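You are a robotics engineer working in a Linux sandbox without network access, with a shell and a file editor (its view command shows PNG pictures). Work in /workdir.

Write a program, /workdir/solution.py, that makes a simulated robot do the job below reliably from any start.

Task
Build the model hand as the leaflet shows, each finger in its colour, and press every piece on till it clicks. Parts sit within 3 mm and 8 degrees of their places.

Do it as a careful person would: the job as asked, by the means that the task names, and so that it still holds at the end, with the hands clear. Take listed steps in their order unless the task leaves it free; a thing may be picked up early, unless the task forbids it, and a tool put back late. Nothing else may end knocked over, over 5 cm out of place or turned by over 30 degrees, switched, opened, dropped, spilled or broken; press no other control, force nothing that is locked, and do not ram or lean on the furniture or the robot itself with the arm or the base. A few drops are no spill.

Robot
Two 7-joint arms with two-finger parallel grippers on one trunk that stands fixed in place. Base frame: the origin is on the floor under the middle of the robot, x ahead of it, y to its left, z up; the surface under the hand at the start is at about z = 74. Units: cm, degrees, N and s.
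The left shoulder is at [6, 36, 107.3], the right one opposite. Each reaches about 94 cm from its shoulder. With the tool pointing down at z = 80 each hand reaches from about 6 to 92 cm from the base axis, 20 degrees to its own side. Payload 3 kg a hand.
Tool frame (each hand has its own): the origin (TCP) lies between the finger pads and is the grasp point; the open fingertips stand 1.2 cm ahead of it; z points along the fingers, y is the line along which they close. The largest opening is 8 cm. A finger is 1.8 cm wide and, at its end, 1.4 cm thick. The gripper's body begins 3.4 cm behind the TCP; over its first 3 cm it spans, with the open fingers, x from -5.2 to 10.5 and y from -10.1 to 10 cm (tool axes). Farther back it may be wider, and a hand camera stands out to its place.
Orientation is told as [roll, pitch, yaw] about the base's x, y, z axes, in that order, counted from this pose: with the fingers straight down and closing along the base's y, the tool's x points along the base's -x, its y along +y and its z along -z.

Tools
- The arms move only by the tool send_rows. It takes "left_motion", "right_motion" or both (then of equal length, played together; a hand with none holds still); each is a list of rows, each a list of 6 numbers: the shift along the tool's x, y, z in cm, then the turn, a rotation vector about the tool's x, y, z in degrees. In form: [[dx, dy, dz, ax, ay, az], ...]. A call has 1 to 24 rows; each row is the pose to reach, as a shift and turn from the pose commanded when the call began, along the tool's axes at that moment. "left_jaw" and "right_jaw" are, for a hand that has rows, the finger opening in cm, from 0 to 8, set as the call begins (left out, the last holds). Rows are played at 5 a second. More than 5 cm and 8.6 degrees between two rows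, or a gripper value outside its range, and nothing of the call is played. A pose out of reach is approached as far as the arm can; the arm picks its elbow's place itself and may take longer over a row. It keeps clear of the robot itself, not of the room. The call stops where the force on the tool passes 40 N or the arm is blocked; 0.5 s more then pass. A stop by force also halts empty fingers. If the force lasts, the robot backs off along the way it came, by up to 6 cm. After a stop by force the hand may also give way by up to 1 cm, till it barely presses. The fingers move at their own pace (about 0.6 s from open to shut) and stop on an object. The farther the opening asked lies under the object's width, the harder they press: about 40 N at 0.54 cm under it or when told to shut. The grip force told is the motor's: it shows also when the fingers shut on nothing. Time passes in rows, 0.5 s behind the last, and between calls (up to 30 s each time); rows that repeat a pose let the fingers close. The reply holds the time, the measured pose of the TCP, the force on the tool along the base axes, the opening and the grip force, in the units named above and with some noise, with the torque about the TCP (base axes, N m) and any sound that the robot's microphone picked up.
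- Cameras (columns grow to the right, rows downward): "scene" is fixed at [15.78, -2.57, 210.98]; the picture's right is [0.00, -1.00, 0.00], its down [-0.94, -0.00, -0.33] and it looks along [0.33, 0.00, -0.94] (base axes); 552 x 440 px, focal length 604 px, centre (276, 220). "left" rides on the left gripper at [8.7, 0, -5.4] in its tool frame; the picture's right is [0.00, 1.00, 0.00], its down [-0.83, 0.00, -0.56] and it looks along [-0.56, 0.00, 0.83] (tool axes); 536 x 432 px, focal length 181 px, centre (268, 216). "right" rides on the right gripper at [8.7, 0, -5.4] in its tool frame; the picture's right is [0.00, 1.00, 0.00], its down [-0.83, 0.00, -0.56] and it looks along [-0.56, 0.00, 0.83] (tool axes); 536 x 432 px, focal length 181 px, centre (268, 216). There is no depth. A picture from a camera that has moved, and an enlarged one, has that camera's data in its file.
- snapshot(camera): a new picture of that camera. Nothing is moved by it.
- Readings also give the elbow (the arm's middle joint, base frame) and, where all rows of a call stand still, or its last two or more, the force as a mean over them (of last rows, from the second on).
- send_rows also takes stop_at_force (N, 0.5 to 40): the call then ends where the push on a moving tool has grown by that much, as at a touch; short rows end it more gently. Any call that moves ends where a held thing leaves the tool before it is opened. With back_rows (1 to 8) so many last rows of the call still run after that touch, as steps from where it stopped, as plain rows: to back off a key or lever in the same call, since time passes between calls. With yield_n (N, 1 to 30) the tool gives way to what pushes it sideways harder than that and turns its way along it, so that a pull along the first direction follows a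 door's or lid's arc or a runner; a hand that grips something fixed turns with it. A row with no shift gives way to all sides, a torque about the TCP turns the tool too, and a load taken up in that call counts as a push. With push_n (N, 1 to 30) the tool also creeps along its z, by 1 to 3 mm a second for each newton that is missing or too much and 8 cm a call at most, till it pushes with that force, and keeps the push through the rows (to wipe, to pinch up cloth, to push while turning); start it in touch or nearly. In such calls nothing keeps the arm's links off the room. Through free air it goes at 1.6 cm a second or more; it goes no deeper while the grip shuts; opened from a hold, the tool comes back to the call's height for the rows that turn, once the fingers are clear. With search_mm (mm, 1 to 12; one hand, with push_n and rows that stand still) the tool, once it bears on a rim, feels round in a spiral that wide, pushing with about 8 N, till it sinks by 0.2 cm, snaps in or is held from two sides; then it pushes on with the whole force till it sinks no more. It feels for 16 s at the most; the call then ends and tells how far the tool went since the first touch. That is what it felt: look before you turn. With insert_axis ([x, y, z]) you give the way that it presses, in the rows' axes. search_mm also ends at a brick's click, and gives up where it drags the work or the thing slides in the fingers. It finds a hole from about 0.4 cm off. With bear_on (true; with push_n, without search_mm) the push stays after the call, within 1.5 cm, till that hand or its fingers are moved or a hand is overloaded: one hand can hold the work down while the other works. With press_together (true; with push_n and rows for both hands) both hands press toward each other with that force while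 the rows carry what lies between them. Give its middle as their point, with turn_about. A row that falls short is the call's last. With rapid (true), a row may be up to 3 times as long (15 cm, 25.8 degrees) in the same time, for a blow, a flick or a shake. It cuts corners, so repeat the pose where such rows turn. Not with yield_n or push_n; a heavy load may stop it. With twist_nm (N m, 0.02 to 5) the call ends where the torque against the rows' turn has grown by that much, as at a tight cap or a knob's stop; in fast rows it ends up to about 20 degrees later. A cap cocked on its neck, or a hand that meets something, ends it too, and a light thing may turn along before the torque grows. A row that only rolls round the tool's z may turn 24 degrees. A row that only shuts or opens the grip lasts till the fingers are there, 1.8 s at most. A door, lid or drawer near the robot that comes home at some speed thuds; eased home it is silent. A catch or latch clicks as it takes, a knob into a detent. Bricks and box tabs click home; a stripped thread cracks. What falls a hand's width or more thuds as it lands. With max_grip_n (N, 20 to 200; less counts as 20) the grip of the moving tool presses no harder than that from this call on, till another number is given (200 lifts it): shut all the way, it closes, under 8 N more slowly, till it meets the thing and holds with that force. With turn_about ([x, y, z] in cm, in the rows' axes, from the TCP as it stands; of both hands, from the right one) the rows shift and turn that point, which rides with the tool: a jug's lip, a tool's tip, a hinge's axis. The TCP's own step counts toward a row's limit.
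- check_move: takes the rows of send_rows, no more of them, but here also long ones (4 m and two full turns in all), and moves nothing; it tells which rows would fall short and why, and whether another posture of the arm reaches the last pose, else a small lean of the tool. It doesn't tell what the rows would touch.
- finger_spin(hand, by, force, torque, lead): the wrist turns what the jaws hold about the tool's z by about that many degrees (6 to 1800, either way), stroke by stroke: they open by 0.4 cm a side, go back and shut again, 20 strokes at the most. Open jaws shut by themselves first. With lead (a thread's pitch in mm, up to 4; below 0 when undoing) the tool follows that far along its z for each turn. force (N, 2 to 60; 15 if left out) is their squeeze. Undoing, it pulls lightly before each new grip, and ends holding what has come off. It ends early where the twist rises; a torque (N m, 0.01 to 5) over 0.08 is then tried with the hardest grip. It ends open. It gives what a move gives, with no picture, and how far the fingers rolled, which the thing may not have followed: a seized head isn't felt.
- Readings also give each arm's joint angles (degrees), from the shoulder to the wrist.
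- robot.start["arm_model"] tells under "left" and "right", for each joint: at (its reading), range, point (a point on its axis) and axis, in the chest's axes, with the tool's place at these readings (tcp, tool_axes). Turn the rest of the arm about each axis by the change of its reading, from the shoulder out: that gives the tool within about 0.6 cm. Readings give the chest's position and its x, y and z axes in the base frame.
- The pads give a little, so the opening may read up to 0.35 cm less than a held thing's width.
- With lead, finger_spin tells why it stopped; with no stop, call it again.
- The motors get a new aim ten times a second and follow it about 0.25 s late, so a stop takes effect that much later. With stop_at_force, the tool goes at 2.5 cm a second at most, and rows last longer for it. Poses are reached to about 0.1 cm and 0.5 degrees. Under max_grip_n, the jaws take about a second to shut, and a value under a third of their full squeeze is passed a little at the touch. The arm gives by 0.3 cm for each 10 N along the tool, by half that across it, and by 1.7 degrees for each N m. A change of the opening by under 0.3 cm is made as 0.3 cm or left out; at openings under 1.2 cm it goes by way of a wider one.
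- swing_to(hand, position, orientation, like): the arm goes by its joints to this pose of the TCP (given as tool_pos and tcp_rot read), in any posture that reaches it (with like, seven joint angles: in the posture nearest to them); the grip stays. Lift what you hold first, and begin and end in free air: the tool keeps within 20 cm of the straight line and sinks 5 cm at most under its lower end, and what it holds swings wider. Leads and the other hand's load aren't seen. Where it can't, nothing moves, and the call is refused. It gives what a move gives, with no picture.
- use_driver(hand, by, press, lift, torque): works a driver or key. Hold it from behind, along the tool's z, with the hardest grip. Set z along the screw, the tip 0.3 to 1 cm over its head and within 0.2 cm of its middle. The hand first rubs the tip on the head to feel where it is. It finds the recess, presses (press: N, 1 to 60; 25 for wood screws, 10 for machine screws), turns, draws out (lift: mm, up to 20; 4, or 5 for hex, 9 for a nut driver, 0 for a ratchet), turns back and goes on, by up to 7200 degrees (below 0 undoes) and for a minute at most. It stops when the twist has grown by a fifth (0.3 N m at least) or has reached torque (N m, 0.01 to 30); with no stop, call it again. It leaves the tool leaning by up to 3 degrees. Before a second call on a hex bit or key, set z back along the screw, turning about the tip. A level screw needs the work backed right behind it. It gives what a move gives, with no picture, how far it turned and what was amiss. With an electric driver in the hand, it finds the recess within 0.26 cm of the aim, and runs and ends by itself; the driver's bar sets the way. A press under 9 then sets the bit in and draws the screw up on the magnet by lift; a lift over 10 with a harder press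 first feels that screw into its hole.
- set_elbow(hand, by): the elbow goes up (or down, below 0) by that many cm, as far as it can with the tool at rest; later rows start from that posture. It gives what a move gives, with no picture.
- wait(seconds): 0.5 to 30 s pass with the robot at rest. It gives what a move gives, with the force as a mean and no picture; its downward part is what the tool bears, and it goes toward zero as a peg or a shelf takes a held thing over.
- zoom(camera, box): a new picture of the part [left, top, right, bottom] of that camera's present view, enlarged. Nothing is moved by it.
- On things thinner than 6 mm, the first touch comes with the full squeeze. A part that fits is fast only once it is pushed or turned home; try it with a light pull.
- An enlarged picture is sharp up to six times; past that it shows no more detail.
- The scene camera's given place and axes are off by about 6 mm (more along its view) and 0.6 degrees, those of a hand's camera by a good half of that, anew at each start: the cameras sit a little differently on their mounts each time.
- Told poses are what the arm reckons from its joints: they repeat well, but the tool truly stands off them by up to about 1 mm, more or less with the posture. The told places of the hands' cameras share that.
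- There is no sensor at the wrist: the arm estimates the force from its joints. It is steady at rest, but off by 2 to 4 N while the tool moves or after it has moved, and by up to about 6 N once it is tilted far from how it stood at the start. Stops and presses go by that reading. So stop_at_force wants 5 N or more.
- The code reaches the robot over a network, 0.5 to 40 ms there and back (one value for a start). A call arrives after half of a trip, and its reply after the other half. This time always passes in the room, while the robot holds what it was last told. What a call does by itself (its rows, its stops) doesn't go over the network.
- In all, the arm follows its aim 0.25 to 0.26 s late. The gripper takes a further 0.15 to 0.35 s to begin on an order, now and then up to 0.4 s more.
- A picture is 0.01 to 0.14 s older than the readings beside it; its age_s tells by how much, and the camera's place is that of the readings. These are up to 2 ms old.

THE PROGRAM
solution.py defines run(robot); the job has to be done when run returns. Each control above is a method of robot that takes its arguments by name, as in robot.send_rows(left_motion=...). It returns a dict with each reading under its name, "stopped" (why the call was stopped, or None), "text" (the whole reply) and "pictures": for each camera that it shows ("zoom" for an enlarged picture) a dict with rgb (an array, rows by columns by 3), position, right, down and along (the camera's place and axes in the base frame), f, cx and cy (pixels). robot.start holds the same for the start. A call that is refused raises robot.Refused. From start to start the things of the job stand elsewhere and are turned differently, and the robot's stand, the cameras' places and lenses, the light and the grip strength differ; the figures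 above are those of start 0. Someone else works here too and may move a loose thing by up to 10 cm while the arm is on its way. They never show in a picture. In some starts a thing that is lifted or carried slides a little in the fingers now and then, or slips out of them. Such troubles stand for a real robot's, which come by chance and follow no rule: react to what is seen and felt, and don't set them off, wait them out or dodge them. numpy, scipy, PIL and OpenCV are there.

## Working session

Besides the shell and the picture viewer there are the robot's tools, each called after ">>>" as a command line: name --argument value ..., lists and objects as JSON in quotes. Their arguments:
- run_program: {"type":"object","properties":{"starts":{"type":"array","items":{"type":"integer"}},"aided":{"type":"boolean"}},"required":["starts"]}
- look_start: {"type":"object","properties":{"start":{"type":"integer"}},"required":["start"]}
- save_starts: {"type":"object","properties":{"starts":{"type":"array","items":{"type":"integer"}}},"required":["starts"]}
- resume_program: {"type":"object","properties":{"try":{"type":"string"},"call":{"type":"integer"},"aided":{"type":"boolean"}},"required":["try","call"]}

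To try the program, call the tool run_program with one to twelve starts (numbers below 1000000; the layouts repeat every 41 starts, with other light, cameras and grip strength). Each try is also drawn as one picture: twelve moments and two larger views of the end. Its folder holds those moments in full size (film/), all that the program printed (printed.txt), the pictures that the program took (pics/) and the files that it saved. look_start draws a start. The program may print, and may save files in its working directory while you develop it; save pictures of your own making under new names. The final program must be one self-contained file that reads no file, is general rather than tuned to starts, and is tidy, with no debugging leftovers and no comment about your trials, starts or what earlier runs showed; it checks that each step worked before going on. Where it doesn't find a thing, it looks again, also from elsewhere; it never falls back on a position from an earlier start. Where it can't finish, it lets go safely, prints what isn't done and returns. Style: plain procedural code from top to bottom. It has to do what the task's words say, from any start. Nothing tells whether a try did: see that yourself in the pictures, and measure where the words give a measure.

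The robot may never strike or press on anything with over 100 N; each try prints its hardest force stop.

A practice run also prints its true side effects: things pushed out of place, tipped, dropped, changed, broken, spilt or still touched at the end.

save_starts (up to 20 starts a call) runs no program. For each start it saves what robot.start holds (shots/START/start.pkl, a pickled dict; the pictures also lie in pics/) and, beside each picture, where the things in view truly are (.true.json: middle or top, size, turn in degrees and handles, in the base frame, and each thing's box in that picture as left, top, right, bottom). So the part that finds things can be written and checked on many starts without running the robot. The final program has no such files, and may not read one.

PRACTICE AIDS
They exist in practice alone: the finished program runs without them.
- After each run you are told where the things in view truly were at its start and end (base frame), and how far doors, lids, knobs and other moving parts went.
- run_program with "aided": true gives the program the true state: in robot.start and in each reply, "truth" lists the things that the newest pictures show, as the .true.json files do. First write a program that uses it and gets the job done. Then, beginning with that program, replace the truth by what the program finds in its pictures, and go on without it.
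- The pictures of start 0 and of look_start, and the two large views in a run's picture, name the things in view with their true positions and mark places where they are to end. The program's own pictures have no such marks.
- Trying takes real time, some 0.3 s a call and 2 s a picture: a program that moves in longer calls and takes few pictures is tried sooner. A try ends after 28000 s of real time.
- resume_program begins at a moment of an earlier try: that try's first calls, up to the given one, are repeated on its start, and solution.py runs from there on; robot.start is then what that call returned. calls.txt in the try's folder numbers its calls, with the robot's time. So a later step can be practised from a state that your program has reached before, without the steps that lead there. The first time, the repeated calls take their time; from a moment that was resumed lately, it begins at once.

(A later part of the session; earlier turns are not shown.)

View /workdir/runs/066_start838/film.png

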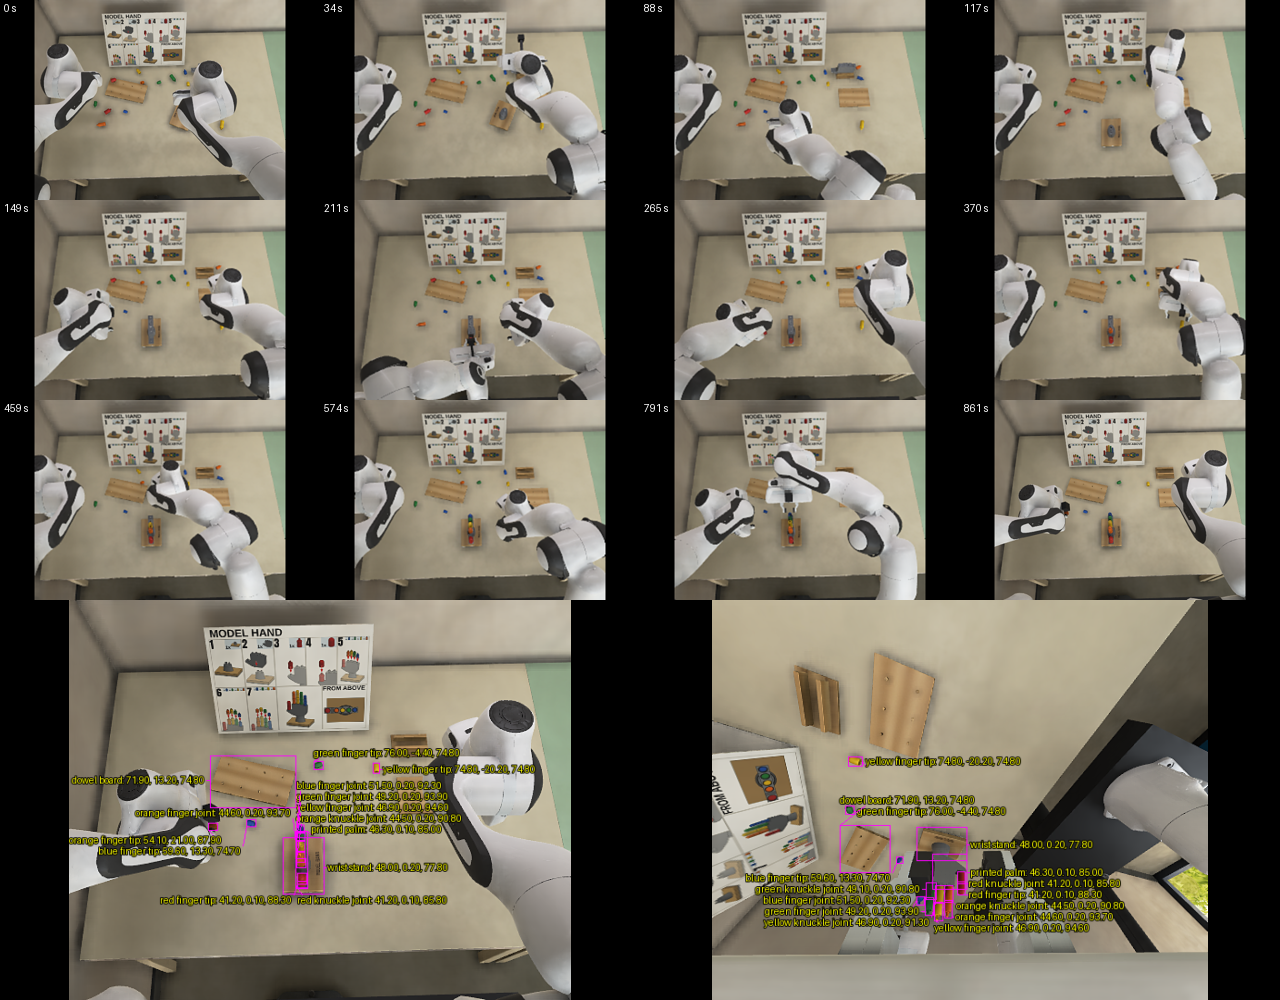

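```bash
cd /workdir; ls; ls dev tmp | head -100; cmp solution.py tmp/solution_065.py && echo same
```

```text
dev
pics
runs
scenes
shots
solution.py
start0
tmp
dev:
build.py
debug.py
lib.py
p1_models.py
p2_see.py
p3_find.py
p4_plan.py
p5_move.py
p6_look.py
p7_job.py

tmp:
A.txt
B.txt
a.png
a1.txt
a2.txt
all.sh
all1.txt
all2.txt
b.png
b838.py
base.py
cal.pkl
cal.py
clip.py
clip.txt
col.py
d1.py
d2.py
dev_bak_038
dev_bak_042
dev_bak_044
dev_bak_049
dev_bak_052
dev_bak_059
dev_bak_065
dg.py
dr.py
e.py
e1.py
e10.py
e11.py
e2.py
e3.py
e4.py
e5.py
e6.py
e7.py
e8.py
e9.py
ed.py
edge.pkl
edge.py
f1.txt
f2.txt
fake.py
far.py
fardrag.py
fin.py
h14.png
h18.png
h9.png
i0.txt
i1.txt
ip.py
iv.py
kin.py
l1.py
l2.pkl
l2.py
l3.py
l4.py
lg.sh
ln.py
m.py
m0.png
m0.txt
m1.png
m1.txt
mg.py
mg0.txt
mg1.txt
mg2.py
mkscenes.py
mont.py
o1.txt
o2.txt
o3.txt
o4.txt
o5.txt
o6.txt
o7.txt
o8.txt
pa.py
pa1.txt
pa2.txt
pf.py
pg.py
same
```

```bash
cd /workdir; cat dev/p4*.py
```

```text
# ---------------------------------------------------------------- reach and room

# The arm: from each joint's frame to the next, the joints' ranges, and the part of these that plans keep to.
LINKS = [shift(), turn(x=-90), shift(y=-31.6) @ turn(x=90), shift(8.25) @ turn(x=90),
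         shift(-8.25, 38.4) @ turn(x=-90), turn(x=90) @ turn(z=180), shift(8.8) @ turn(x=90) @ turn(z=180)]
RANGES = np.array([(-164, 164), (-99, 99), (-164, 164), (6, 174), (-164, 164), (-33, 179), (-209, 119)])
EASY = np.array([(-60, 90), (-93, 93), (-70, 70), (12, 168), (-135, 135), (-10, 173), (-197, 107)])
# Postures, all but the last joint, with the tool upright over the arm's own side of the table: low and high.
HOMES = [(5, 10, 0, 135, 0, 35), (5, -10, 0, 130, 0, 60)]
NEVER = (np.inf, None)
REGRIP = 200


def spare_of(joints, ranges):
    return np.minimum(joints - ranges[:, 0], ranges[:, 1] - joints).min(-1)


def strain_of(joints):
    """How awkward a posture is: twisted, stretched, folded, with the elbow far out, or near the end of a range."""
    elbow_out = -31.6 * np.sin(np.radians(joints[..., :2])).prod(-1)
    return (abs(joints - (15, 0, 0, 0, 0, 0, 0)) @ (0.2, 0, 0.4, 0, 0.1, 0, 0) + 3 * np.maximum(0, elbow_out - 6)
            + 4 * np.maximum(0, abs(joints[..., 3] - 102) - 47) + 4 * np.maximum(0, 16 - spare_of(joints, EASY)))


def forward(arm, joints):
    """The tool's pose at these joint angles, and each joint's place and axis."""
    T, points, axes = shift(*arm['shoulder']), [], []
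    side = arm['side']
    for link, angle, sign in zip(LINKS, joints, -np.array([side, -1, side, 1, side, 1, side])):
        T = T @ link @ turn(z=sign * angle)
        points.append(T[:3, 3])
        axes.append(sign * T[:3, 2])
    return T @ shift(z=20.7), np.array(points), np.array(axes)


def track(arm, joints, poses):
    """The postures that rows through these poses lead to, as the arm moves its joints the least.
    They end where it can't follow."""
    postures, least = [], min(3, spare_of(joints, RANGES) - 0.5)
    for goal in poses:
        for share in (0.3, 0.5, 1, 1):
            T, points, axes = forward(arm, joints)
            J = np.c_[np.cross(axes, T[:3, 3] - points) / 100, axes]
            error = np.r_[np.degrees(goal - T)[:3, 3] / 100, turn_of(goal @ np.linalg.inv(T))]
            joints = joints + share * J @ np.linalg.solve(J.T @ J + 1e-5 * np.eye(6), error)
        if spare_of(joints, RANGES) < least or np.linalg.norm(error) > 0.5:
            break
        postures.append(joints)
    return postures


def posture(arm, T):
    """The arm's easiest posture for this tool pose: (strain, joint angles)."""
    mirror = -arm['side']
    q7 = mirror * np.radians(np.arange(*EASY[6], 3))[:, None]
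    z6 = T[:3, 2]
    x6 = np.cos(q7) * T[:3, 0] - np.sin(q7) * T[:3, 1]
    y6 = np.sin(q7) * T[:3, 0] + np.cos(q7) * T[:3, 1]
    span = T[:3, 3] - 20.7 * z6 + 8.8 * x6 - arm['shoulder']
    found = []
    with np.errstate(invalid='ignore'):
        bend = ((span ** 2).sum(1, keepdims=True) - 32.66 ** 2 - 39.276 ** 2) / (2 * 32.66 * 39.276)
        q4 = np.radians(26.76) + np.arccos(bend)
        across = 8.25 * np.cos(q4) - 31.6 * np.sin(q4) - 8.25
        along = 8.25 * np.sin(q4) + 31.6 * np.cos(q4) + 38.4
        a, b = span @ z6[:, None], -(span * x6).sum(1, keepdims=True)
        for branch in (1, -1):
            q6 = (np.arctan2(b, a) + branch * np.arccos(along / np.hypot(a, b)) + np.pi / 2) % (2 * np.pi) - np.pi / 2
            z4 = np.cos(q6) * z6 - np.sin(q6) * x6
            x4 = (span - along * z4) / across
            y4 = np.cross(z4, x4)
            q5 = np.arctan2(-(y6 * x4).sum(1), (y6 * y4).sum(1))
            z3, x3 = np.cos(q4) * z4 - np.sin(q4) * x4, np.sin(q4) * z4 + np.cos(q4) * x4
            for lean in (1, -1):
                q1, q3 = np.arctan2(lean * z3[:, 1], lean * z3[:, 0]), np.arctan2(lean * y4[:, 2], -lean * x3[:, 2])
                q2 = lean * np.arccos(z3[:, 2])
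                found.append(np.c_[mirror * q1, q2, mirror * q3, q4, mirror * q5, q6, mirror * q7])
        found = np.degrees(np.vstack(found))
        found = found[spare_of(found, EASY) > 0]
    return (strain_of(found).min(), found[strain_of(found).argmin()]) if len(found) else NEVER


def limbs_at(arm, joints):
    """The middles of balls that cover the elbow, the wrist and the forearm, which bulges to one side of the wrist."""
    T, points, axes = forward(arm, joints)
    forearm = np.linspace(points[3], points[4], 9)
    bulge = forearm[4:] - arm['side'] * np.outer((2.5, 4.5, 6, 7, 7.5), axes[5])
    elbow = [points[3] + 4 * axes[3], points[3] - 4 * axes[3]]
    return np.vstack([forearm, bulge, *elbow, apply(T, [(0, 0, -23.5), (0, 0, -19)])])


def surface(parts, step):
    """Points spread over the faces of these convex parts: of each small cube a corner, or else its highest."""
    points = []
    for part in parts:
        for a, b, c in part[ConvexHull(part).simplices]:
            count = int(max(map(np.linalg.norm, (b - a, c - b, a - c))) / step * 1.5) + 1
            i, j = np.tril_indices(count + 1)
            points.append(a + np.outer(i / count, b - a) + np.outer(j / count, c - b))
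    points = np.vstack(points)
    points = np.vstack(parts + [points[np.argsort(-points[:, 2])]])
    return points[np.unique(np.rint(points / step), axis=0, return_index=True)[1]]


def solids(parts):
    """Each convex part as its corners and the planes of its faces."""
    return [(part, np.unique(ConvexHull(part).equations.round(4), axis=0)) for part in parts]


CLOUDS = {name: surface(parts, 0.25 if name in PIECES else 1.5 if name == 'leaflet' else 0.4)
          for name, parts in SHAPES.items()}
GRIPPER_CLOUD = surface(GRIPPER_BODY + finger_shape(8), 1.0)
BODY = solids(GRIPPER_BODY)
BALL = 6 * Rotation.create_group('I').apply(unit((1, 2, 3)))


def rest_pose(hand):
    return tool_pose((54, 34 * SIDE[hand], 107), -110 * SIDE[hand])


def camera_at(eye, yaw, slant):
    """The tool pose that has the camera at eye, looking along yaw and by slant off straight down."""
    return tool_pose(eye, yaw, slant - 34.2) @ shift(*-MOUNT[:3, 3])


def gripper_cloud(T, name=None, grip=None):
    """Points on a gripper at this pose and on what it holds."""
    return np.vstack([apply(T, GRIPPER_CLOUD)] + ([apply(T @ grip, CLOUDS[name])] if name else []))


def obstacles(job, hand, without=()):
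    """Points on the things that this hand must keep off, and on the other hand at rest."""
    cloud = np.vstack([apply(T, CLOUDS[name]) for name, T in job['things'].items() if name not in without]
                      + [gripper_cloud(rest_pose(OTHER[hand]))])
    return cloud[cloud[:, 2] > TABLE + 0.1]


def clearance(cloud, T, bodies, enough=3.0):
    """The least distance from the points to these solids at the pose T."""
    corners = apply(T, np.vstack([part for part, _ in bodies]))
    near = cloud[cloud[:, 2] > corners[:, 2].min() - enough]
    near = near[((near > corners.min(0) - enough) & (near < corners.max(0) + enough)).all(1)]
    local = (near - T[:3, 3]) @ T[:3, :3]
    for part, faces in bodies:
        close = local[((local > part.min(0) - enough) & (local < part.max(0) + enough)).all(1)]
        enough = (close @ faces[:, :3].T + faces[:, 3]).max(1).min(initial=enough)
    return enough


def limb_room(job, hand, joints, cloud):
    """The room round the arm in this posture, less what its rough shape may be off by.
    It also keeps out of the other arm's resting place."""
    limbs = limbs_at(job[hand], joints)
    high = cloud[cloud[:, 2] > limbs[:, 2].min() - 11][::5]
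    return min(cdist(high, limbs).min(initial=np.inf), limbs[:, 2].min() - TABLE,
               job['edges']['left'] - limbs[:, 1].max() - 1,
               cdist(job[OTHER[hand]]['resting'], limbs).min() - 6) - 7.5


def body_room(job, T, cloud):
    """The room round the gripper's body."""
    corners = apply(T, np.vstack(GRIPPER_BODY))
    return min(clearance(cloud, T, BODY) - 0.4, corners[:, 2].min() - TABLE - 0.4,
               job['edges']['left'] - corners[:, 1].max() - 2)


def effort(job, hand, T, cloud, fingers, beat=np.inf):
    """The arm's strain at this tool pose plus a charge for little room; inf if it can't be done or can't beat that."""
    strain, joints = posture(job[hand], T)
    if strain >= beat or posture(job[hand], raised(T, 5))[1] is None:
        return np.inf
    tips = lowest(T, [part for part, _ in fingers])
    room = min(clearance(cloud[cloud[:, 2] > tips - 0.08], T, fingers, 1.0), body_room(job, T, cloud),
               limb_room(job, hand, joints, cloud))
    return strain + 150 * max(0, 1 - room / 0.8) ** 2 + 300 * (room < 0.05) if room > -0.15 else np.inf


# ---------------------------------------------------------------- choosing grips

# Charges for a grip on a piece: by its angle off square, the tool's pitch, and how far it is off the best spot.
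SKEWS = {0: 0, 15: 38, 30: 75, 45: 450, 60: 400, 75: 110, 90: 80}
PITCHES = {-45: 0, -35: 4, -24: 8, 0: 18, 20: 26, -52: 400, -40: 400, -30: 400, -12: 400}
ASIDES = {0: 0, -0.5: 35, 0.5: 35, -1: 400, 1: 400}


def seatable(name, grip, leeway=0.0):
    """Whether a part held in this pose (in the tool frame) can be pressed home; leeway (cm) widens the limits."""
    tcp = np.linalg.inv(grip)[:3, 3]
    lean = np.degrees(np.arccos(np.clip(-grip[2, 2], -1, 1))) - 50 * leeway
    if name == 'palm':
        return abs(grip[1, 1]) > 0.98 and lean < 32 and abs(tcp[0]) < 1.8 + 3 * leeway and tcp[2] > 4.5
    return (abs(grip[1, 2]) < 0.1 and lean < 72 and 0.9 - leeway < tcp[2] < PIECES[name][1] + 0.3 + leeway
            and np.hypot(*tcp[:2]) < 1.25 + leeway)


def plan_watch(job, hand, name, T):
    """Where this hand's camera looks along the closing line of the other, as that seats a part at the pose T.
    Gives (effort, pose)."""
    point = apply(places(job['site'])[name], (0, 0, 2.3))
    eye = point + 27 * T[:3, 1] * np.sign(T[1, 1]) * SIDE[hand] + 4 * T[:3, 2] * (1, 1, 0)
    eye[2] += 4 if name in PIECES else 16
    poses = {off: camera_at(eye, heading(point - eye) + off, 62 if abs(off) <= 12 else 76)
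             for off in range(-36, 37, 12)}
    return min(((1.5 * abs(off) + posture(job[hand], pose)[0], pose) for off, pose in poses.items()), key=rating)


def plan_seat(job, hand, name, grip, like=None):
    """The easiest tool pose, if possible like a given one, that has the held part in its place: (effort, pose)."""
    if not seatable(name, grip, 0.2):
        return NEVER
    model = places(job['site'])
    earlier = dict(itertools.takewhile(lambda part: part[0] != name, model.items()))
    cloud = obstacles(with_things(job, earlier), hand, [name, 'model'])
    cloud = cloud[cloud[:, 2] > TABLE + 2.5]
    width = 2.4 if name == 'palm' else 1.85 * PIECES[name][0]
    fingers = solids(finger_shape(width + 1.3, 0.65))
    best = NEVER
    spin = heading((np.linalg.inv(grip))[:3, 1]) - 90
    for yaw in [spin] if name == 'palm' else sorted(range(-180, 180, 6), key=lambda yaw: abs(wrap(2 * yaw))):
        T = model[name] @ turn(z=yaw - spin) @ np.linalg.inv(grip)
        charge = abs(wrap(2 * (yaw - spin * (name == 'palm')))) / 4 if like is None else 4 * apart(T, like)[1]
        cost = charge + effort(job, hand, T, cloud, fingers, best[0] - charge)
        if cost < best[0]:
            best = min(best, (cost + max(0, plan_watch(job, OTHER[hand], name, T)[0] - 40), T), key=rating)
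    return best


def from_above(point, yaw, pitch):
    """Tool poses with the pads' middle over this point and the fingertips just above the table or a board.
    Each comes with the depth of its bite."""
    T = tool_pose(point, yaw, pitch) @ shift(z=-0.3)
    T = raised(T, TABLE + 0.15 - lowest(T, finger_shape(0)))
    bites = {level: point[2] - TABLE - level for level in (0, 0.9, 1.8, 3.2)}
    return [(raised(T, level), bite) for level, bite in bites.items() if 0.55 < bite < 2.1]


def piece_grips(name, pose, most):
    """Ways to take a piece, across it, askew or by its ends: (charge, tool pose), with charges up to the most."""
    _, length, peg_radius = PIECES[name]
    standing = pose[2, 2] > 0.9
    for way, pitch, aside in itertools.product(range(0, 360, 15), PITCHES, ASIDES):
        askew, yaw = 0 if standing else abs(wrap(2 * way)) // 2, heading(pose[:3, 2]) + way
        charge = SKEWS[askew] + PITCHES[pitch] + ASIDES[aside]
        if charge < most and (askew < 45 or abs(aside) < 1):
            overall = length + PEG * bool(peg_radius) * (askew > 45)
            centre = np.clip(length - PEG, 1.4, 2.2) if askew == 0 else overall / 2
            for T, bite in from_above(apply(pose, (0, 0, centre)) + apply(turn(z=yaw), (aside, 0, 0)), yaw, pitch):
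                yield charge + 80 * max(0, 0.75 - bite), T
                if charge + 400 < most:
                    yield charge + 400, raised(T, bite - 0.55)


def palm_grips(pose):
    """Ways to take the palm: by its faces if it stands, by the thumb if it lies."""
    if pose[2, 2] > 0.7:
        spots = [(0, 6.7), (-1.5, 6.7), (1.5, 6.7), (0, 7.2), (-3.6, 6.7), (3.6, 6.2)]
        for (x, z), yaw, pitch in itertools.product(spots, (0, 180), range(-60, 61, 15)):
            for askew in (0, -15, 15, -30, 30) if abs(x) > 3 else (0,):
                charge = 10 * abs(x) + abs(pitch) / 2 + 30 * abs(z - 6.7) + 5 * abs(askew)
                yield charge, pose @ tool_pose((x, 0, z), yaw + askew, pitch)
    else:
        along = heading(pose[:3, :3] @ (np.cos(np.radians(25)), 0, -np.sin(np.radians(25))))
        for yaw in (along, along + 180):
            for pitch, out in itertools.product((0, 20, -20, -35, -45), (0, 0.35)):
                for T, bite in from_above(apply(pose, (-7.25 - out, 0, 3.4)), yaw, pitch):
                    yield abs(pitch) / 2 + 60 * out + 100 * max(0, 1.1 - bite), T


def stand_grips(pose):
    for yaw in (0, 180):
        for pitch in (0, -15, 15, -30):
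            yield abs(pitch), pose @ tool_pose((0, 0, 5.2), yaw, pitch)


def plan_grip(job, name, hands, most=400):
    """The best way to take a part, among those charged less than the most: (effort, {hand, tool, opening, width}).
    Reaching across the model is charged, and so is a grip from which the part can't be seated."""
    pose = job['things'][name]
    own = apply(pose, CLOUDS[name])
    ways = piece_grips(name, pose, most) if name in PIECES else {'stand': stand_grips, 'palm': palm_grips}[name](pose)
    ways = [(charge, name == 'stand' or seatable(name, np.linalg.inv(T) @ pose), T) for charge, T in ways]
    ways = sorted(((charge + REGRIP * (not direct), direct, T) for charge, direct, T in ways), key=rating)
    best = NEVER
    hands = [hand for hand in hands if SIDE[hand] * pose[1, 3] > -18]
    for hand in sorted(hands, key=lambda hand: -SIDE[hand] * pose[1, 3]):
        others = obstacles(job, hand, [name])
        across = 3 * max(0, SIDE[hand] * (job['site'] - pose)[1, 3]) if job['built'] else 0
        for charge, direct, T in ways:
            if charge >= min(most, best[0] - across - 10):
                break
            charge += across + 150 * sum(hand == tried['hand'] and np.all(np.less(apart(T, tried['tool']), (1.2, 20)))
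                                         for tried in job['failed'])
            local = apply(np.linalg.inv(T), own)
            between = (abs(local[:, 0]) < 1.2) & (abs(local[:, 1]) < 3) & (local[:, 2] < 1.3)
            width = np.ptp(local[between, 1])
            centre = local[between, 1].min() + width / 2
            T = T @ shift(y=centre)
            beside = own[abs(local[:, 1] - centre) > width / 2 + 0.4]
            for spare in (0.7, 0.35) if clearance(own, T, BODY) > 0.4 else ():
                fingers = solids(finger_shape(width + 2 * spare, spare))
                cost = charge + 120 * (0.7 - spare) + effort(job, hand, T, others, fingers, best[0] - charge)
                if cost < best[0] and clearance(beside, T, fingers) > 0.08:
                    if direct and name != 'stand':
                        seating = plan_seat(job, hand, name, np.linalg.inv(T) @ pose)[0]
                        cost += np.interp(seating, (40, 90, 140), (0, 50, REGRIP + 20))
                    if cost < best[0]:
                        best = cost, {'hand': hand, 'tool': T, 'opening': width + 2 * spare, 'width': width}
    return best


def with_things(job, things):
    """The job as it would be with these things at these poses."""
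    return dict(job, things={**job['things'], **things})


def plan_site(job, hand, grip):
    """Where to build: the thumb toward the robot, away from other things, and far enough from the table's edge
    that a piece which slips stays on the table. Gives (effort, pose)."""
    cloud = obstacles(job, hand, ['stand'])
    fixed = obstacles(job, hand, ['stand', *PIECES])
    base, fingers = solids(STAND_BASE), solids(finger_shape(5))
    loose = np.array([middle(name, T)[:2] for name, T in job['things'].items() if name in PIECES or name == 'palm'])
    best = NEVER
    for x, y in np.mgrid[39:53, -10:11:2].reshape(2, -1).T:
        site = shift(x, y, TABLE)
        beyond = np.linalg.norm(np.maximum(abs(loose - (x, y)) - (7, 5), 0), axis=1)
        cost = 3 * abs(x - 48) + 2 * abs(y) + (np.maximum(0, 10 - beyond) ** 2).sum()
        cost += 100 * (clearance(cloud, site, base) < 1) + 50 * max(0, job['edges']['near'] + 21 - x)
        if cost < best[0] and x - 9 > job['edges']['near'] and clearance(fixed, site, base) > 1:
            best = min(best, (cost + effort(job, hand, site @ np.linalg.inv(grip), fixed, fingers), site), key=rating)
    return best


def plan_aside(job, hand):
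    """The tool pose that lays the held part on a free spot from which it is easily taken again: (effort, pose)."""
    name, grip = job[hand]['load'], job[hand]['grip']
    if name == 'stand':
        return 0, job['site'] @ np.linalg.inv(grip)
    up = grip[:3, 2]
    if name == 'palm' and abs(grip[1, 1]) < 0.7:
        up = -np.sign(grip[2, 1]) * grip[:3, 1]
    elif name in PIECES and up[2] > -0.85:
        up = apply(turn(y=-np.clip(np.degrees(np.arctan(up[2] / (up[0] + 1e-9))), -20, 45)), (0, 0, -1))
    level = turning(up, (0, 0, 1))
    level = turn(z=-heading((level @ grip)[:3, 2 if name in PIECES else 0])) @ level
    level = shift(*-middle(name, level @ grip)[:2]) @ level
    level = raised(level, TABLE - min(lowest(level @ grip, SHAPES[name]), lowest(level, finger_shape(0)) - 0.1))
    future = with_things(job, {'model': job['site']})
    cloud, fingers = obstacles(future, hand), solids(finger_shape(job[hand]['gap'] + 1.4))
    spots = np.mgrid[job['edges']['near'] + 9:72:3, 2:42:3].reshape(2, -1).T * (1, SIDE[hand])
    room = cKDTree(cloud[cloud[:, 2] < TABLE + 25, :2]).query(spots)[0] - (3 if name in PIECES else 7)
    cramped = np.maximum(0, 45 - np.linalg.norm(spots - job[hand]['shoulder'][:2], axis=1))
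    charges = 10 * np.maximum(0, 6 - room) + 4 * cramped + np.linalg.norm(spots - (56, 20 * SIDE[hand]), axis=1)
    best, tried = NEVER, 0
    for k in [k for k in np.argsort(charges) if room[k] > 0.5]:
        inward = heading(job[hand]['shoulder'][:2] - spots[k])
        for extra in (0, 35, -35, 70, -70):
            T = shift(*spots[k]) @ turn(z=inward + extra) @ level
            cost = charges[k] + effort(job, hand, T, cloud, fingers, best[0] - charges[k])
            if cost + 10 < best[0]:
                again = plan_grip(with_things(future, {name: T @ grip}), name, [hand], REGRIP)[0]
                best, tried = min(best, (cost + min(again, 500), T), key=rating), tried + 1
        if best[0] < charges[k] + 80 or tried > 40:
            break
    return best


def plan_slide(job, hand, centre):
    """Offsets, a step apart, that take the lying palm round the other things to where it can be gripped.
    If it starts close to something, they end once it is clear of that."""
    pose, shoulder = job['things']['palm'], job[hand]['shoulder']
    rest_of = {name: T for name, T in job['things'].items() if name != 'palm'}
    heights = np.where(open_table(job['edges'], rest_of['leaflet']), np.minimum(height_map(rest_of) - TABLE, 3), 3)
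    offsets = np.dstack([*np.mgrid[-22:23, -22:23], np.zeros((45, 45))])
    points = offsets[:, :, None] + apply(pose, CLOUDS['palm'][::4])
    close = heights_at(ndimage.binary_dilation(heights > 0.2, iterations=5), points).mean(2)
    reach, thumb_reach = (np.linalg.norm((offsets + point - shoulder)[..., :2], axis=2)
                          for point in (centre, apply(pose, (-7, 0, 3))))
    toll = 1 + 200 * close + 2000 * heights_at(heights, points).mean(2) + 99 * (reach > max(82, reach[22, 22] + 0.5))
    costs = np.where(offsets.any(2), np.inf, 0)
    for _ in range(40):
        costs = np.minimum(costs, ndimage.minimum_filter(costs, 3) + toll)
    charges = np.where((offsets % 3).any(2) | (costs == 0), np.inf, costs + 4 * np.maximum(0, thumb_reach - 72))
    best = NEVER
    for cell in sorted(np.ndindex(45, 45), key=charges.__getitem__):
        if charges[cell] + 50 < best[0]:
            grip = plan_grip(with_things(job, {'palm': shift(*offsets[cell]) @ pose}), 'palm', [hand])[0]
            best = min(best, (charges[cell] + min(1600, grip) / 4, cell), key=rating)
    path = [best[1]]
    while costs[path[0]]:
        steps = np.linalg.norm(offsets - offsets[path[0]], axis=2)
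        path.insert(0, np.unravel_index(np.where(steps < 1.5, costs + steps / 100, np.inf).argmin(), costs.shape))
    clear = [k for k, cell in enumerate(path) if close[cell] == 0]
    count = clear[0] + 3 if clear and close[path[0]] > 0.02 else 23
    log('slide', best[0], offsets[best[1]], len(path), count, [round(toll[c]) for c in path])  # dbg
    return [offsets[cell] for cell in path[:min(23, count)]]


def plan_drag(job, hand):
    """Tool poses, a row apart, in which the shut fingertips slide the lying palm: by its middle, or by its
    near rim if it lies far out. They end early where the arm can't go the whole way."""
    pose, shoulder = job['things']['palm'], job[hand]['shoulder']
    face = 1.2 * np.sign(pose[2, 1])
    centre = apply(pose, PALM_MIDDLE + (0.7, face, 0))
    inward, path = unit((shoulder - centre) * (1, 1, 0)), plan_slide(job, hand, centre)
    rim = sorted(apply(pose, [(x, face, z) for x, z in PALM_RIM]), key=lambda spot: -spot @ inward)
    spots = [centre + distance * inward for distance in (0, 1.5, 2.7)] + rim[:3]
    cloud, fingers, best = obstacles(job, hand, ['palm']), solids(finger_shape(0)), NEVER
    for spot, extra, pitch in itertools.product(spots, (0, -20, 20), (-15, -30, -38, -45, -55)):
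        T = tool_pose(spot, heading(inward) + extra, pitch) @ shift(0.9, 0, -1.2)
        poses, cost = [shift(*offset) @ T for offset in path], 0
        charge = 15 * np.linalg.norm(spot - centre) + 15 * np.linalg.norm(np.cross(spot - centre, inward))
        for k in [*range(0, len(path) - 1, 3), len(path) - 1]:
            cost = max(cost, charge + effort(job, hand, poses[k], cloud, fingers, best[0] - charge))
            if cost >= best[0]:
                break
            if k > 0:
                best = min(best, (cost + 500 * (1 - k / (len(path) - 1)), poses[:k + 1]), key=rating)
    return best[1]


def plan_handover(job, giver):
    """Tool poses in the air for the giver and the taker of the palm, the easiest first."""
    taker, grip = OTHER[giver], job[giver]['grip']
    clouds = {hand: obstacles(job, hand) for hand in SIDE}
    clouds = {hand: cloud[cloud[:, 2] < TABLE + 35] for hand, cloud in clouds.items()}
    flat = turn(x=-90 * np.sign(grip[2, 1])) @ shift(*-PALM_MIDDLE)
    fingers, found = solids(finger_shape(6)), []
    takes = [tool_pose((x, 0, 6.9), yaw, pitch)
             for x, lean in ((0.5, 20), (1.5, 28)) for yaw, pitch in ((180, lean), (0, -lean))]
    takes = [T for T in takes if clearance(gripper_cloud(np.linalg.inv(grip)), T, BODY + fingers) > 0.8][:2]
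    for x, y, lean, yaw in itertools.product((50, 60), (-10, 0, 10), (0, 25, 50), range(0, 360, 15)):
        pose = shift(x, y, 101) @ turn(x=-SIDE[giver] * lean) @ turn(z=yaw) @ flat
        give = pose @ np.linalg.inv(grip)
        give_strain, give_joints = posture(job[giver], give)
        for take in (pose @ T for T in takes if give_strain < 100):
            strain, joints = posture(job[taker], take)
            strain = max(strain, posture(job[taker], take @ shift(z=-7))[0])
            if strain < 100 and cdist(limbs_at(job[taker], joints), limbs_at(job[giver], give_joints)).min() > 20:
                found.append((give_strain + strain, give, take))
    return [(give, take) for _, give, take in sorted(found, key=rating)[:40]
            if effort(job, giver, give, clouds[giver], fingers) < 100
            and effort(job, taker, take, np.vstack([clouds[taker], gripper_cloud(give)]), fingers) < 150]
```

```bash
cd /workdir; cat dev/p5*.py
```

```text
# ---------------------------------------------------------------- moving

# The room (cm) that a way should leave, and the least that it may.
AMPLE = 1.0
NO_WAY = (-0.3, None)
# How far (cm) a load may stick out once it has slid in the fingers.
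SAG = 3.0


class Trouble(Exception):
    """A step didn't go as it should."""


def note(job, reply):
    """Keeps the readings of a reply."""
    for hand in SIDE:
        arm = job[hand]
        attitude = Rotation.from_euler('xyz', reply[hand + '_tcp_rot'], degrees=True).as_rotvec(degrees=True)
        arm['tool'] = shift(*(arm['bias'] + reply[hand + '_tool_pos'])) @ turn(*attitude) @ DOWN
        arm['joints'], arm['gap'] = np.array(reply[hand + '_joint angles']), reply[hand + '_finger_gap']
    return reply


def rows_to(start, poses):
    """These poses as rows from the pose start; the turn keeps growing past half a circle."""
    rows = [np.zeros(6)]
    for step in np.linalg.inv(start) @ poses:
        near = turn_of(step)
        far = near - 360 * unit(near + 1e-9)
        rows.append(np.r_[step[:3, 3], min(near, far, key=lambda way: np.linalg.norm(way - rows[-1][3:]))])
    return np.array(rows[1:]).tolist()


def lean_and_yaw(T):
    """A tool's attitude as a yaw of the upright tool followed by a lean (a level rotation vector)."""
    lean = turn_of(turning((0, 0, -1), T[:3, 2]))
    return lean, heading((turn(*-lean) @ T)[:3, 1]) - 90


def between(a, b, about=0.0):
    """Row by row from a to b: straight, leaning evenly, and rolling the way round that is nearest to about."""
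    (lean_a, yaw_a), (lean_b, yaw_b) = lean_and_yaw(a), lean_and_yaw(b)
    roll = about + wrap(yaw_b - yaw_a - about)
    count = int(max(apart(a, b)[0] / 4, (np.linalg.norm(lean_b - lean_a) + abs(roll)) / 7.5)) + 1
    return [shift(*(a[:3, 3] + s * (b[:3, 3] - a[:3, 3])))
            @ turn(*(lean_a + s * (lean_b - lean_a))) @ turn(z=yaw_a + s * roll) @ DOWN
            for s in np.arange(1, count + 1) / count]


def check_load(job, hand, reply):
    """Notices a load that has gone, or that has slid down between the fingers."""
    arm = job[hand]
    if arm['load'] and arm['gap'] < 0.5:
        arm['load'] = None
        raise Trouble('it slipped out of the fingers')
    if arm['load'] and 'left the tool' in reply['text']:
        arm['sag'] = SAG
        raise Trouble('it slid down in the fingers')


def send(job, hand, poses, **options):
    """One call of rows through these poses."""
    arm = job[hand]
    reply = note(job, job['robot'].send_rows(**{hand + '_motion': rows_to(arm['tool'], poses)}, **options))
    log('send', hand, len(poses), options, arm['tool'][:3, 3], 'off', np.array(apart(arm['tool'], poses[-1])), arm['gap'], np.array(arm['joints']).round().astype(int), extra(reply))  # dbg
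    check_load(job, hand, reply)
    return reply


def follow(job, hand, poses):
    """Takes the tool through these poses, which are a row apart."""
    for k in range(0, len(poses), 23):
        stretch = poses[k:k + 23]
        reply = send(job, hand, stretch + stretch[-1:])
        distance, angle = apart(job[hand]['tool'], stretch[-1])
        if reply['stopped'] or distance > 1.5 or angle > 3:
            raise Trouble(f"the {hand} hand didn't get there: {reply['stopped'] or 'out of reach'}")


def move(job, hand, goal):
    follow(job, hand, between(job[hand]['tool'], goal))


def settle(job, hand, goal):
    """Takes out what a move has left between the tool and its goal."""
    for _ in range(2):
        distance, angle = apart(job[hand]['tool'], goal)
        if distance > 0.07 or angle > 0.4:
            move(job, hand, goal)


def feel(job, hand, goal, force):
    """Moves slowly toward the goal till something pushes back; gives how far the tool stayed short."""
    back = unit((job[hand]['tool'] - goal)[:3, 3])
    last = [shift(*(distance * back)) @ goal for distance in (0.4, 0.2, 0)]
    send(job, hand, between(job[hand]['tool'], last[0]) + last[1:], stop_at_force=force)
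    return apart(job[hand]['tool'], goal)[0]


def jaws(job, hand, opening):
    if abs(job[hand]['gap'] - opening) > 0.15:
        send(job, hand, [job[hand]['tool']], **{hand + '_jaw': float(np.clip(opening, 0, 8))})


def rooms_along(job, hand, postures):
    """The room that the arm, the fingers and their load have in each of these postures and on the way to it."""
    arm, other = job[hand], job[OTHER[hand]]
    other_limbs = limbs_at(other, other['joints'])
    cloud = np.vstack([obstacles(job, hand), gripper_cloud(other['tool'], other['load'], other['grip']),
                       *(other_limbs[:, None] + BALL)])
    parts = finger_shape(arm['gap'])
    if arm['load']:
        parts += [np.vstack([part, part + (0, 0, arm['sag'])]) for part in placed(arm['grip'], SHAPES[arm['load']])]
    bodies = solids(parts)

    def room(joints):
        T = forward(arm, joints)[0]
        return min(clearance(cloud, T, bodies), lowest(T, parts) - TABLE, body_room(job, T, cloud),
                   limb_room(job, hand, joints, cloud), cdist(limbs_at(arm, joints), other_limbs).min() - 12.5)

    rooms = np.array([room(joints) for joints in postures])
    for k in np.flatnonzero(np.minimum(rooms[:-1], rooms[1:]) < 2.5) if rooms.min() > -1 else ():
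        rooms[k + 1] = min(rooms[k + 1], *map(room, np.linspace(postures[k], postures[k + 1], 4)[1:3]))
    return rooms


def in_reach(job, hand, path):
    """Whether the robot itself finds that the tool can follow these poses."""
    marks = path[::-(len(path) // 24 + 1)][::-1]
    text = job['robot'].check_move(**{hand + '_motion': rows_to(job[hand]['tool'], marks)})['text']
    if 'every row is in reach' not in text: log('check_move', text)  # dbg
    return 'every row is in reach' in text


def route(job, hand, goal, above, slack):
    """By rows to so far above the goal: up, across as low as there is room, and down. Gives (room, legs).
    The arm may arrive with this slack of strain over the least."""
    arm, end, cloud = job[hand], raised(goal, above), obstacles(job, hand)
    start, most = arm['tool'], posture(arm, goal)[0] + slack
    short = wrap(lean_and_yaw(goal)[1] - lean_and_yaw(start)[1])
    best = NO_WAY
    for roll in (short, short - np.copysign(360, short)):
        way = best
        for height in np.arange(min(start[2, 3], end[2, 3]), 125, 2.5):
            a, b = (raised(T, max(0, height - T[2, 3])) for T in (start, end))
            up, across, down = between(start, a), between(a, b, roll), between(b, end)
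            postures = track(arm, arm['joints'], up + across + down + [goal])
            if (len(postures) > len(up + across + down) and strain_of(postures[-1]) < most
                    and all(limb_room(job, hand, joints, cloud) > -0.6 for joints in postures[len(up + across):])):
                room = rooms_along(job, hand, postures[len(up) - 1:len(up + across)]).min()
                legs = [leg for leg, origin in ((up, start), (across, a), (down, b))
                        if len(leg) > 1 or max(apart(origin, leg[0])) > 0.01]
                way = max(way, (min(2, round(room, 1)), legs), key=rating)
            if way[0] == 2:
                break
        log('route', hand, 'roll', round(roll), 'room', way[0], 'z', round(height), 1, postures and postures[-1].round().astype(int) if way[0] < 2 else 'ok')  # dbg
        if way is not best and in_reach(job, hand, [T for leg in way[1] for T in leg] + [goal]):
            best = way
        if best[0] >= AMPLE:
            break
    return best


def way_home(job, hand, T, joints, home):
    """From the tool pose T in this posture to a home posture, by rows as far as is good and then by the joints:
    (room, the poses from T on, the postures at which the joints take over and end)."""
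    arm, home = job[hand], np.r_[home, np.clip(joints[6], *EASY[6])]
    best = -np.inf, [T], [joints, home]
    for rise in (6, 14, 22, 18, 10, 26):
        up = between(T, raised(T, rise))
        poses = [T] + up + between(up[-1], forward(arm, home)[0])
        postures = [joints] + track(arm, joints, poses[1:])
        rooms = rooms_along(job, hand, postures)
        rooms[:len(up)] += np.maximum(0, 2 - rooms[0])
        for k in range(len(postures) - 1, -1, -2):
            room = min(1.5, rooms[:k + 1].min())
            if room > best[0]:
                room = min(room, rooms_along(job, hand, np.linspace(postures[k], home, 12)[1:]).min())
                best = max(best, (room, poses[:k + 1], [postures[k], home]), key=rating)
        if best[0] == 1.5:
            break
    return best


def detour(job, hand, goal, above):
    """By way of a home posture into the posture that suits the goal. Gives (room, legs)."""
    arm, descent = job[hand], between(goal, raised(goal, above))
    joints = posture(arm, goal)[1]
    arrival = [] if joints is None else track(arm, joints, descent)
    best = NO_WAY
    for home in HOMES:
        if len(arrival) == len(descent) and best[0] < 1.5:
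            room, leaving, first = way_home(job, hand, arm['tool'], arm['joints'], home)
            more, coming, last = way_home(job, hand, descent[-1], arrival[-1], home)
            if len(track(arm, last[0], coming[::-1])) == len(coming):
                best = max(best, (min(room, more), [leaving, first[1], *last[::-1], coming[::-1]]), key=rating)
    log('detour', hand, best[0])  # dbg
    return best


def swing(job, hand, goal):
    """Takes the arm into this posture by its joints, in shorter stages where the robot finds no way for the whole.
    False if it doesn't get there."""
    arm, share = job[hand], 1
    for _ in range(30):
        joints = arm['joints'] + share * (goal - arm['joints'])
        T = forward(arm, joints)[0]
        attitude = Rotation.from_matrix((T @ DOWN)[:3, :3]).as_euler('xyz', degrees=True)
        try:
            reply = job['robot'].swing_to(hand=hand, position=T[:3, 3].tolist(), orientation=attitude.tolist(),
                                          like=joints.tolist())
        except job['robot'].Refused:
            share /= 2
            continue
        log('swung', joints.round().astype(int), np.array(reply[hand + '_joint angles']).round().astype(int), extra(reply))  # dbg
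        check_load(job, hand, note(job, reply))
        if share == 1:
            return True
        share = 1
    return False


def find_way(job, hand, goal, above):
    """The legs of a way to so far above the goal, or None. Where rows won't do, the arm changes its posture."""
    best = route(job, hand, goal, above, 80 if job[hand]['load'] else 50)
    if best[0] < AMPLE:
        best = max(best, detour(job, hand, goal, above), key=rating)
    if best[0] < AMPLE:
        best = max(best, route(job, hand, goal, above, np.inf), key=rating)
    if best[1] is not None and (best[0] < AMPLE or len(best[1]) > 3): log('swing' if len(best[1]) > 3 else 'tight', hand, best[0], goal[:3, 3], [leg.round().astype(int) for leg in best[1] if not isinstance(leg, list)])  # dbg
    return best[1]


def take_way(job, hand, legs):
    """Goes along these legs, each a list of tool poses or a posture; False if there is no getting to the end."""
    for leg in legs or ():
        if isinstance(leg, list):
            follow(job, hand, leg)
        elif not swing(job, hand, leg):
            return False
    return legs is not None


def ease(job, hand):
    """Takes the tool a little way, by the shift or turn that eases the arm's posture most and has room."""
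    arm, best = job[hand], (np.inf, [])
    for axis in np.vstack([np.eye(3), -np.eye(3)]):
        for step in (shift(*(5 * axis)), turn(*(15 * axis))):
            poses = between(arm['tool'], raised(arm['tool'], 2) @ step)
            postures = track(arm, arm['joints'], poses)
            if len(postures) == len(poses) and rooms_along(job, hand, postures).min() > 0:
                best = min(best, (strain_of(postures[-1]), poses), key=rating)
    follow(job, hand, best[1] or between(arm['tool'], raised(arm['tool'], 2)))


def travel(job, hand, goal, above=0.0):
    """Takes the tool clear of everything to so far above the goal, if need be by way of its resting place."""
    for _ in range(4):
        if take_way(job, hand, find_way(job, hand, goal, above)):
            return
        log('no swing or way', hand)  # dbg
        if not take_way(job, hand, route(job, hand, rest_pose(hand), 0, np.inf)[1]):
            ease(job, hand)
    raise Trouble(f'no way there for the {hand} hand')


def draw_in(job, hand):
    """Brings a hand that is far out toward its shoulder, as low over the table as there is room."""
    arm = job[hand]
    span = (arm['shoulder'] - arm['tool'][:3, 3]) * (1, 1, 0)
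    beyond = np.linalg.norm(span) - 64
    for height in (0, 3, 6) if beyond > 4 else ():
        start = raised(arm['tool'], height)
        up, across = between(arm['tool'], start), between(start, shift(*(beyond * unit(span))) @ start)
        postures = track(arm, arm['joints'], up + across)[len(up):]
        count = np.argmin([strain_of(joints) - 4 * k for k, joints in enumerate(postures)] or [0]) + 1
        if postures and rooms_along(job, hand, postures[:count]).min() > 0.8:
            follow(job, hand, up + across[:count])
            return


def carry_low(job, hand, goal):
    """Takes a piece to a goal over the model, low over the table till it is beside that: if it slips,
    it then doesn't fall far and bounce away. False if there is no such way."""
    arm, start = job[hand], job[hand]['tool']
    (lean, yaw), most = lean_and_yaw(goal), posture(arm, goal)[0] + 80
    short = wrap(yaw - lean_and_yaw(start)[1])
    bearings = heading((start - goal)[:3, 3]), 90 * SIDE[hand], 50 * SIDE[hand]
    for height, bearing, roll in itertools.product((4.5, 6.5, 9), bearings, (short, short - np.copysign(360, short))):
        beside = goal[:3, 3] + apply(turn(z=bearing), (15, 0, 0))
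        stage = shift(*beside[:2], TABLE + height) @ turn(*(lean * height / 13)) @ turn(z=yaw) @ DOWN
        lifted = raised(start, max(0, (stage - start)[2, 3] - 1))
        low = between(start, lifted) + between(lifted, stage, roll)
        for over in (0, 3):
            top = shift(*(beside - goal[:3, 3]) * 0.8) @ raised(goal, over)
            path = low + between(stage, top) + between(top, raised(goal, over)) + [goal]
            postures = track(arm, arm['joints'], path)
            if len(postures) < len(path) or strain_of(postures[-1]) > most:
                break
            if rooms_along(job, hand, postures[:-1]).min() > AMPLE and in_reach(job, hand, path):
                log('carry', height, len(low), stage[:3, 3], len(path), over)  # dbg
                follow(job, hand, path)
                return True
    log('carry', 0, 0)  # dbg
    return False


def rest(job, hand):
    """Takes a hand out of the way."""
    if apart(job[hand]['tool'], rest_pose(hand))[0] > 2:
        travel(job, hand, rest_pose(hand))
```

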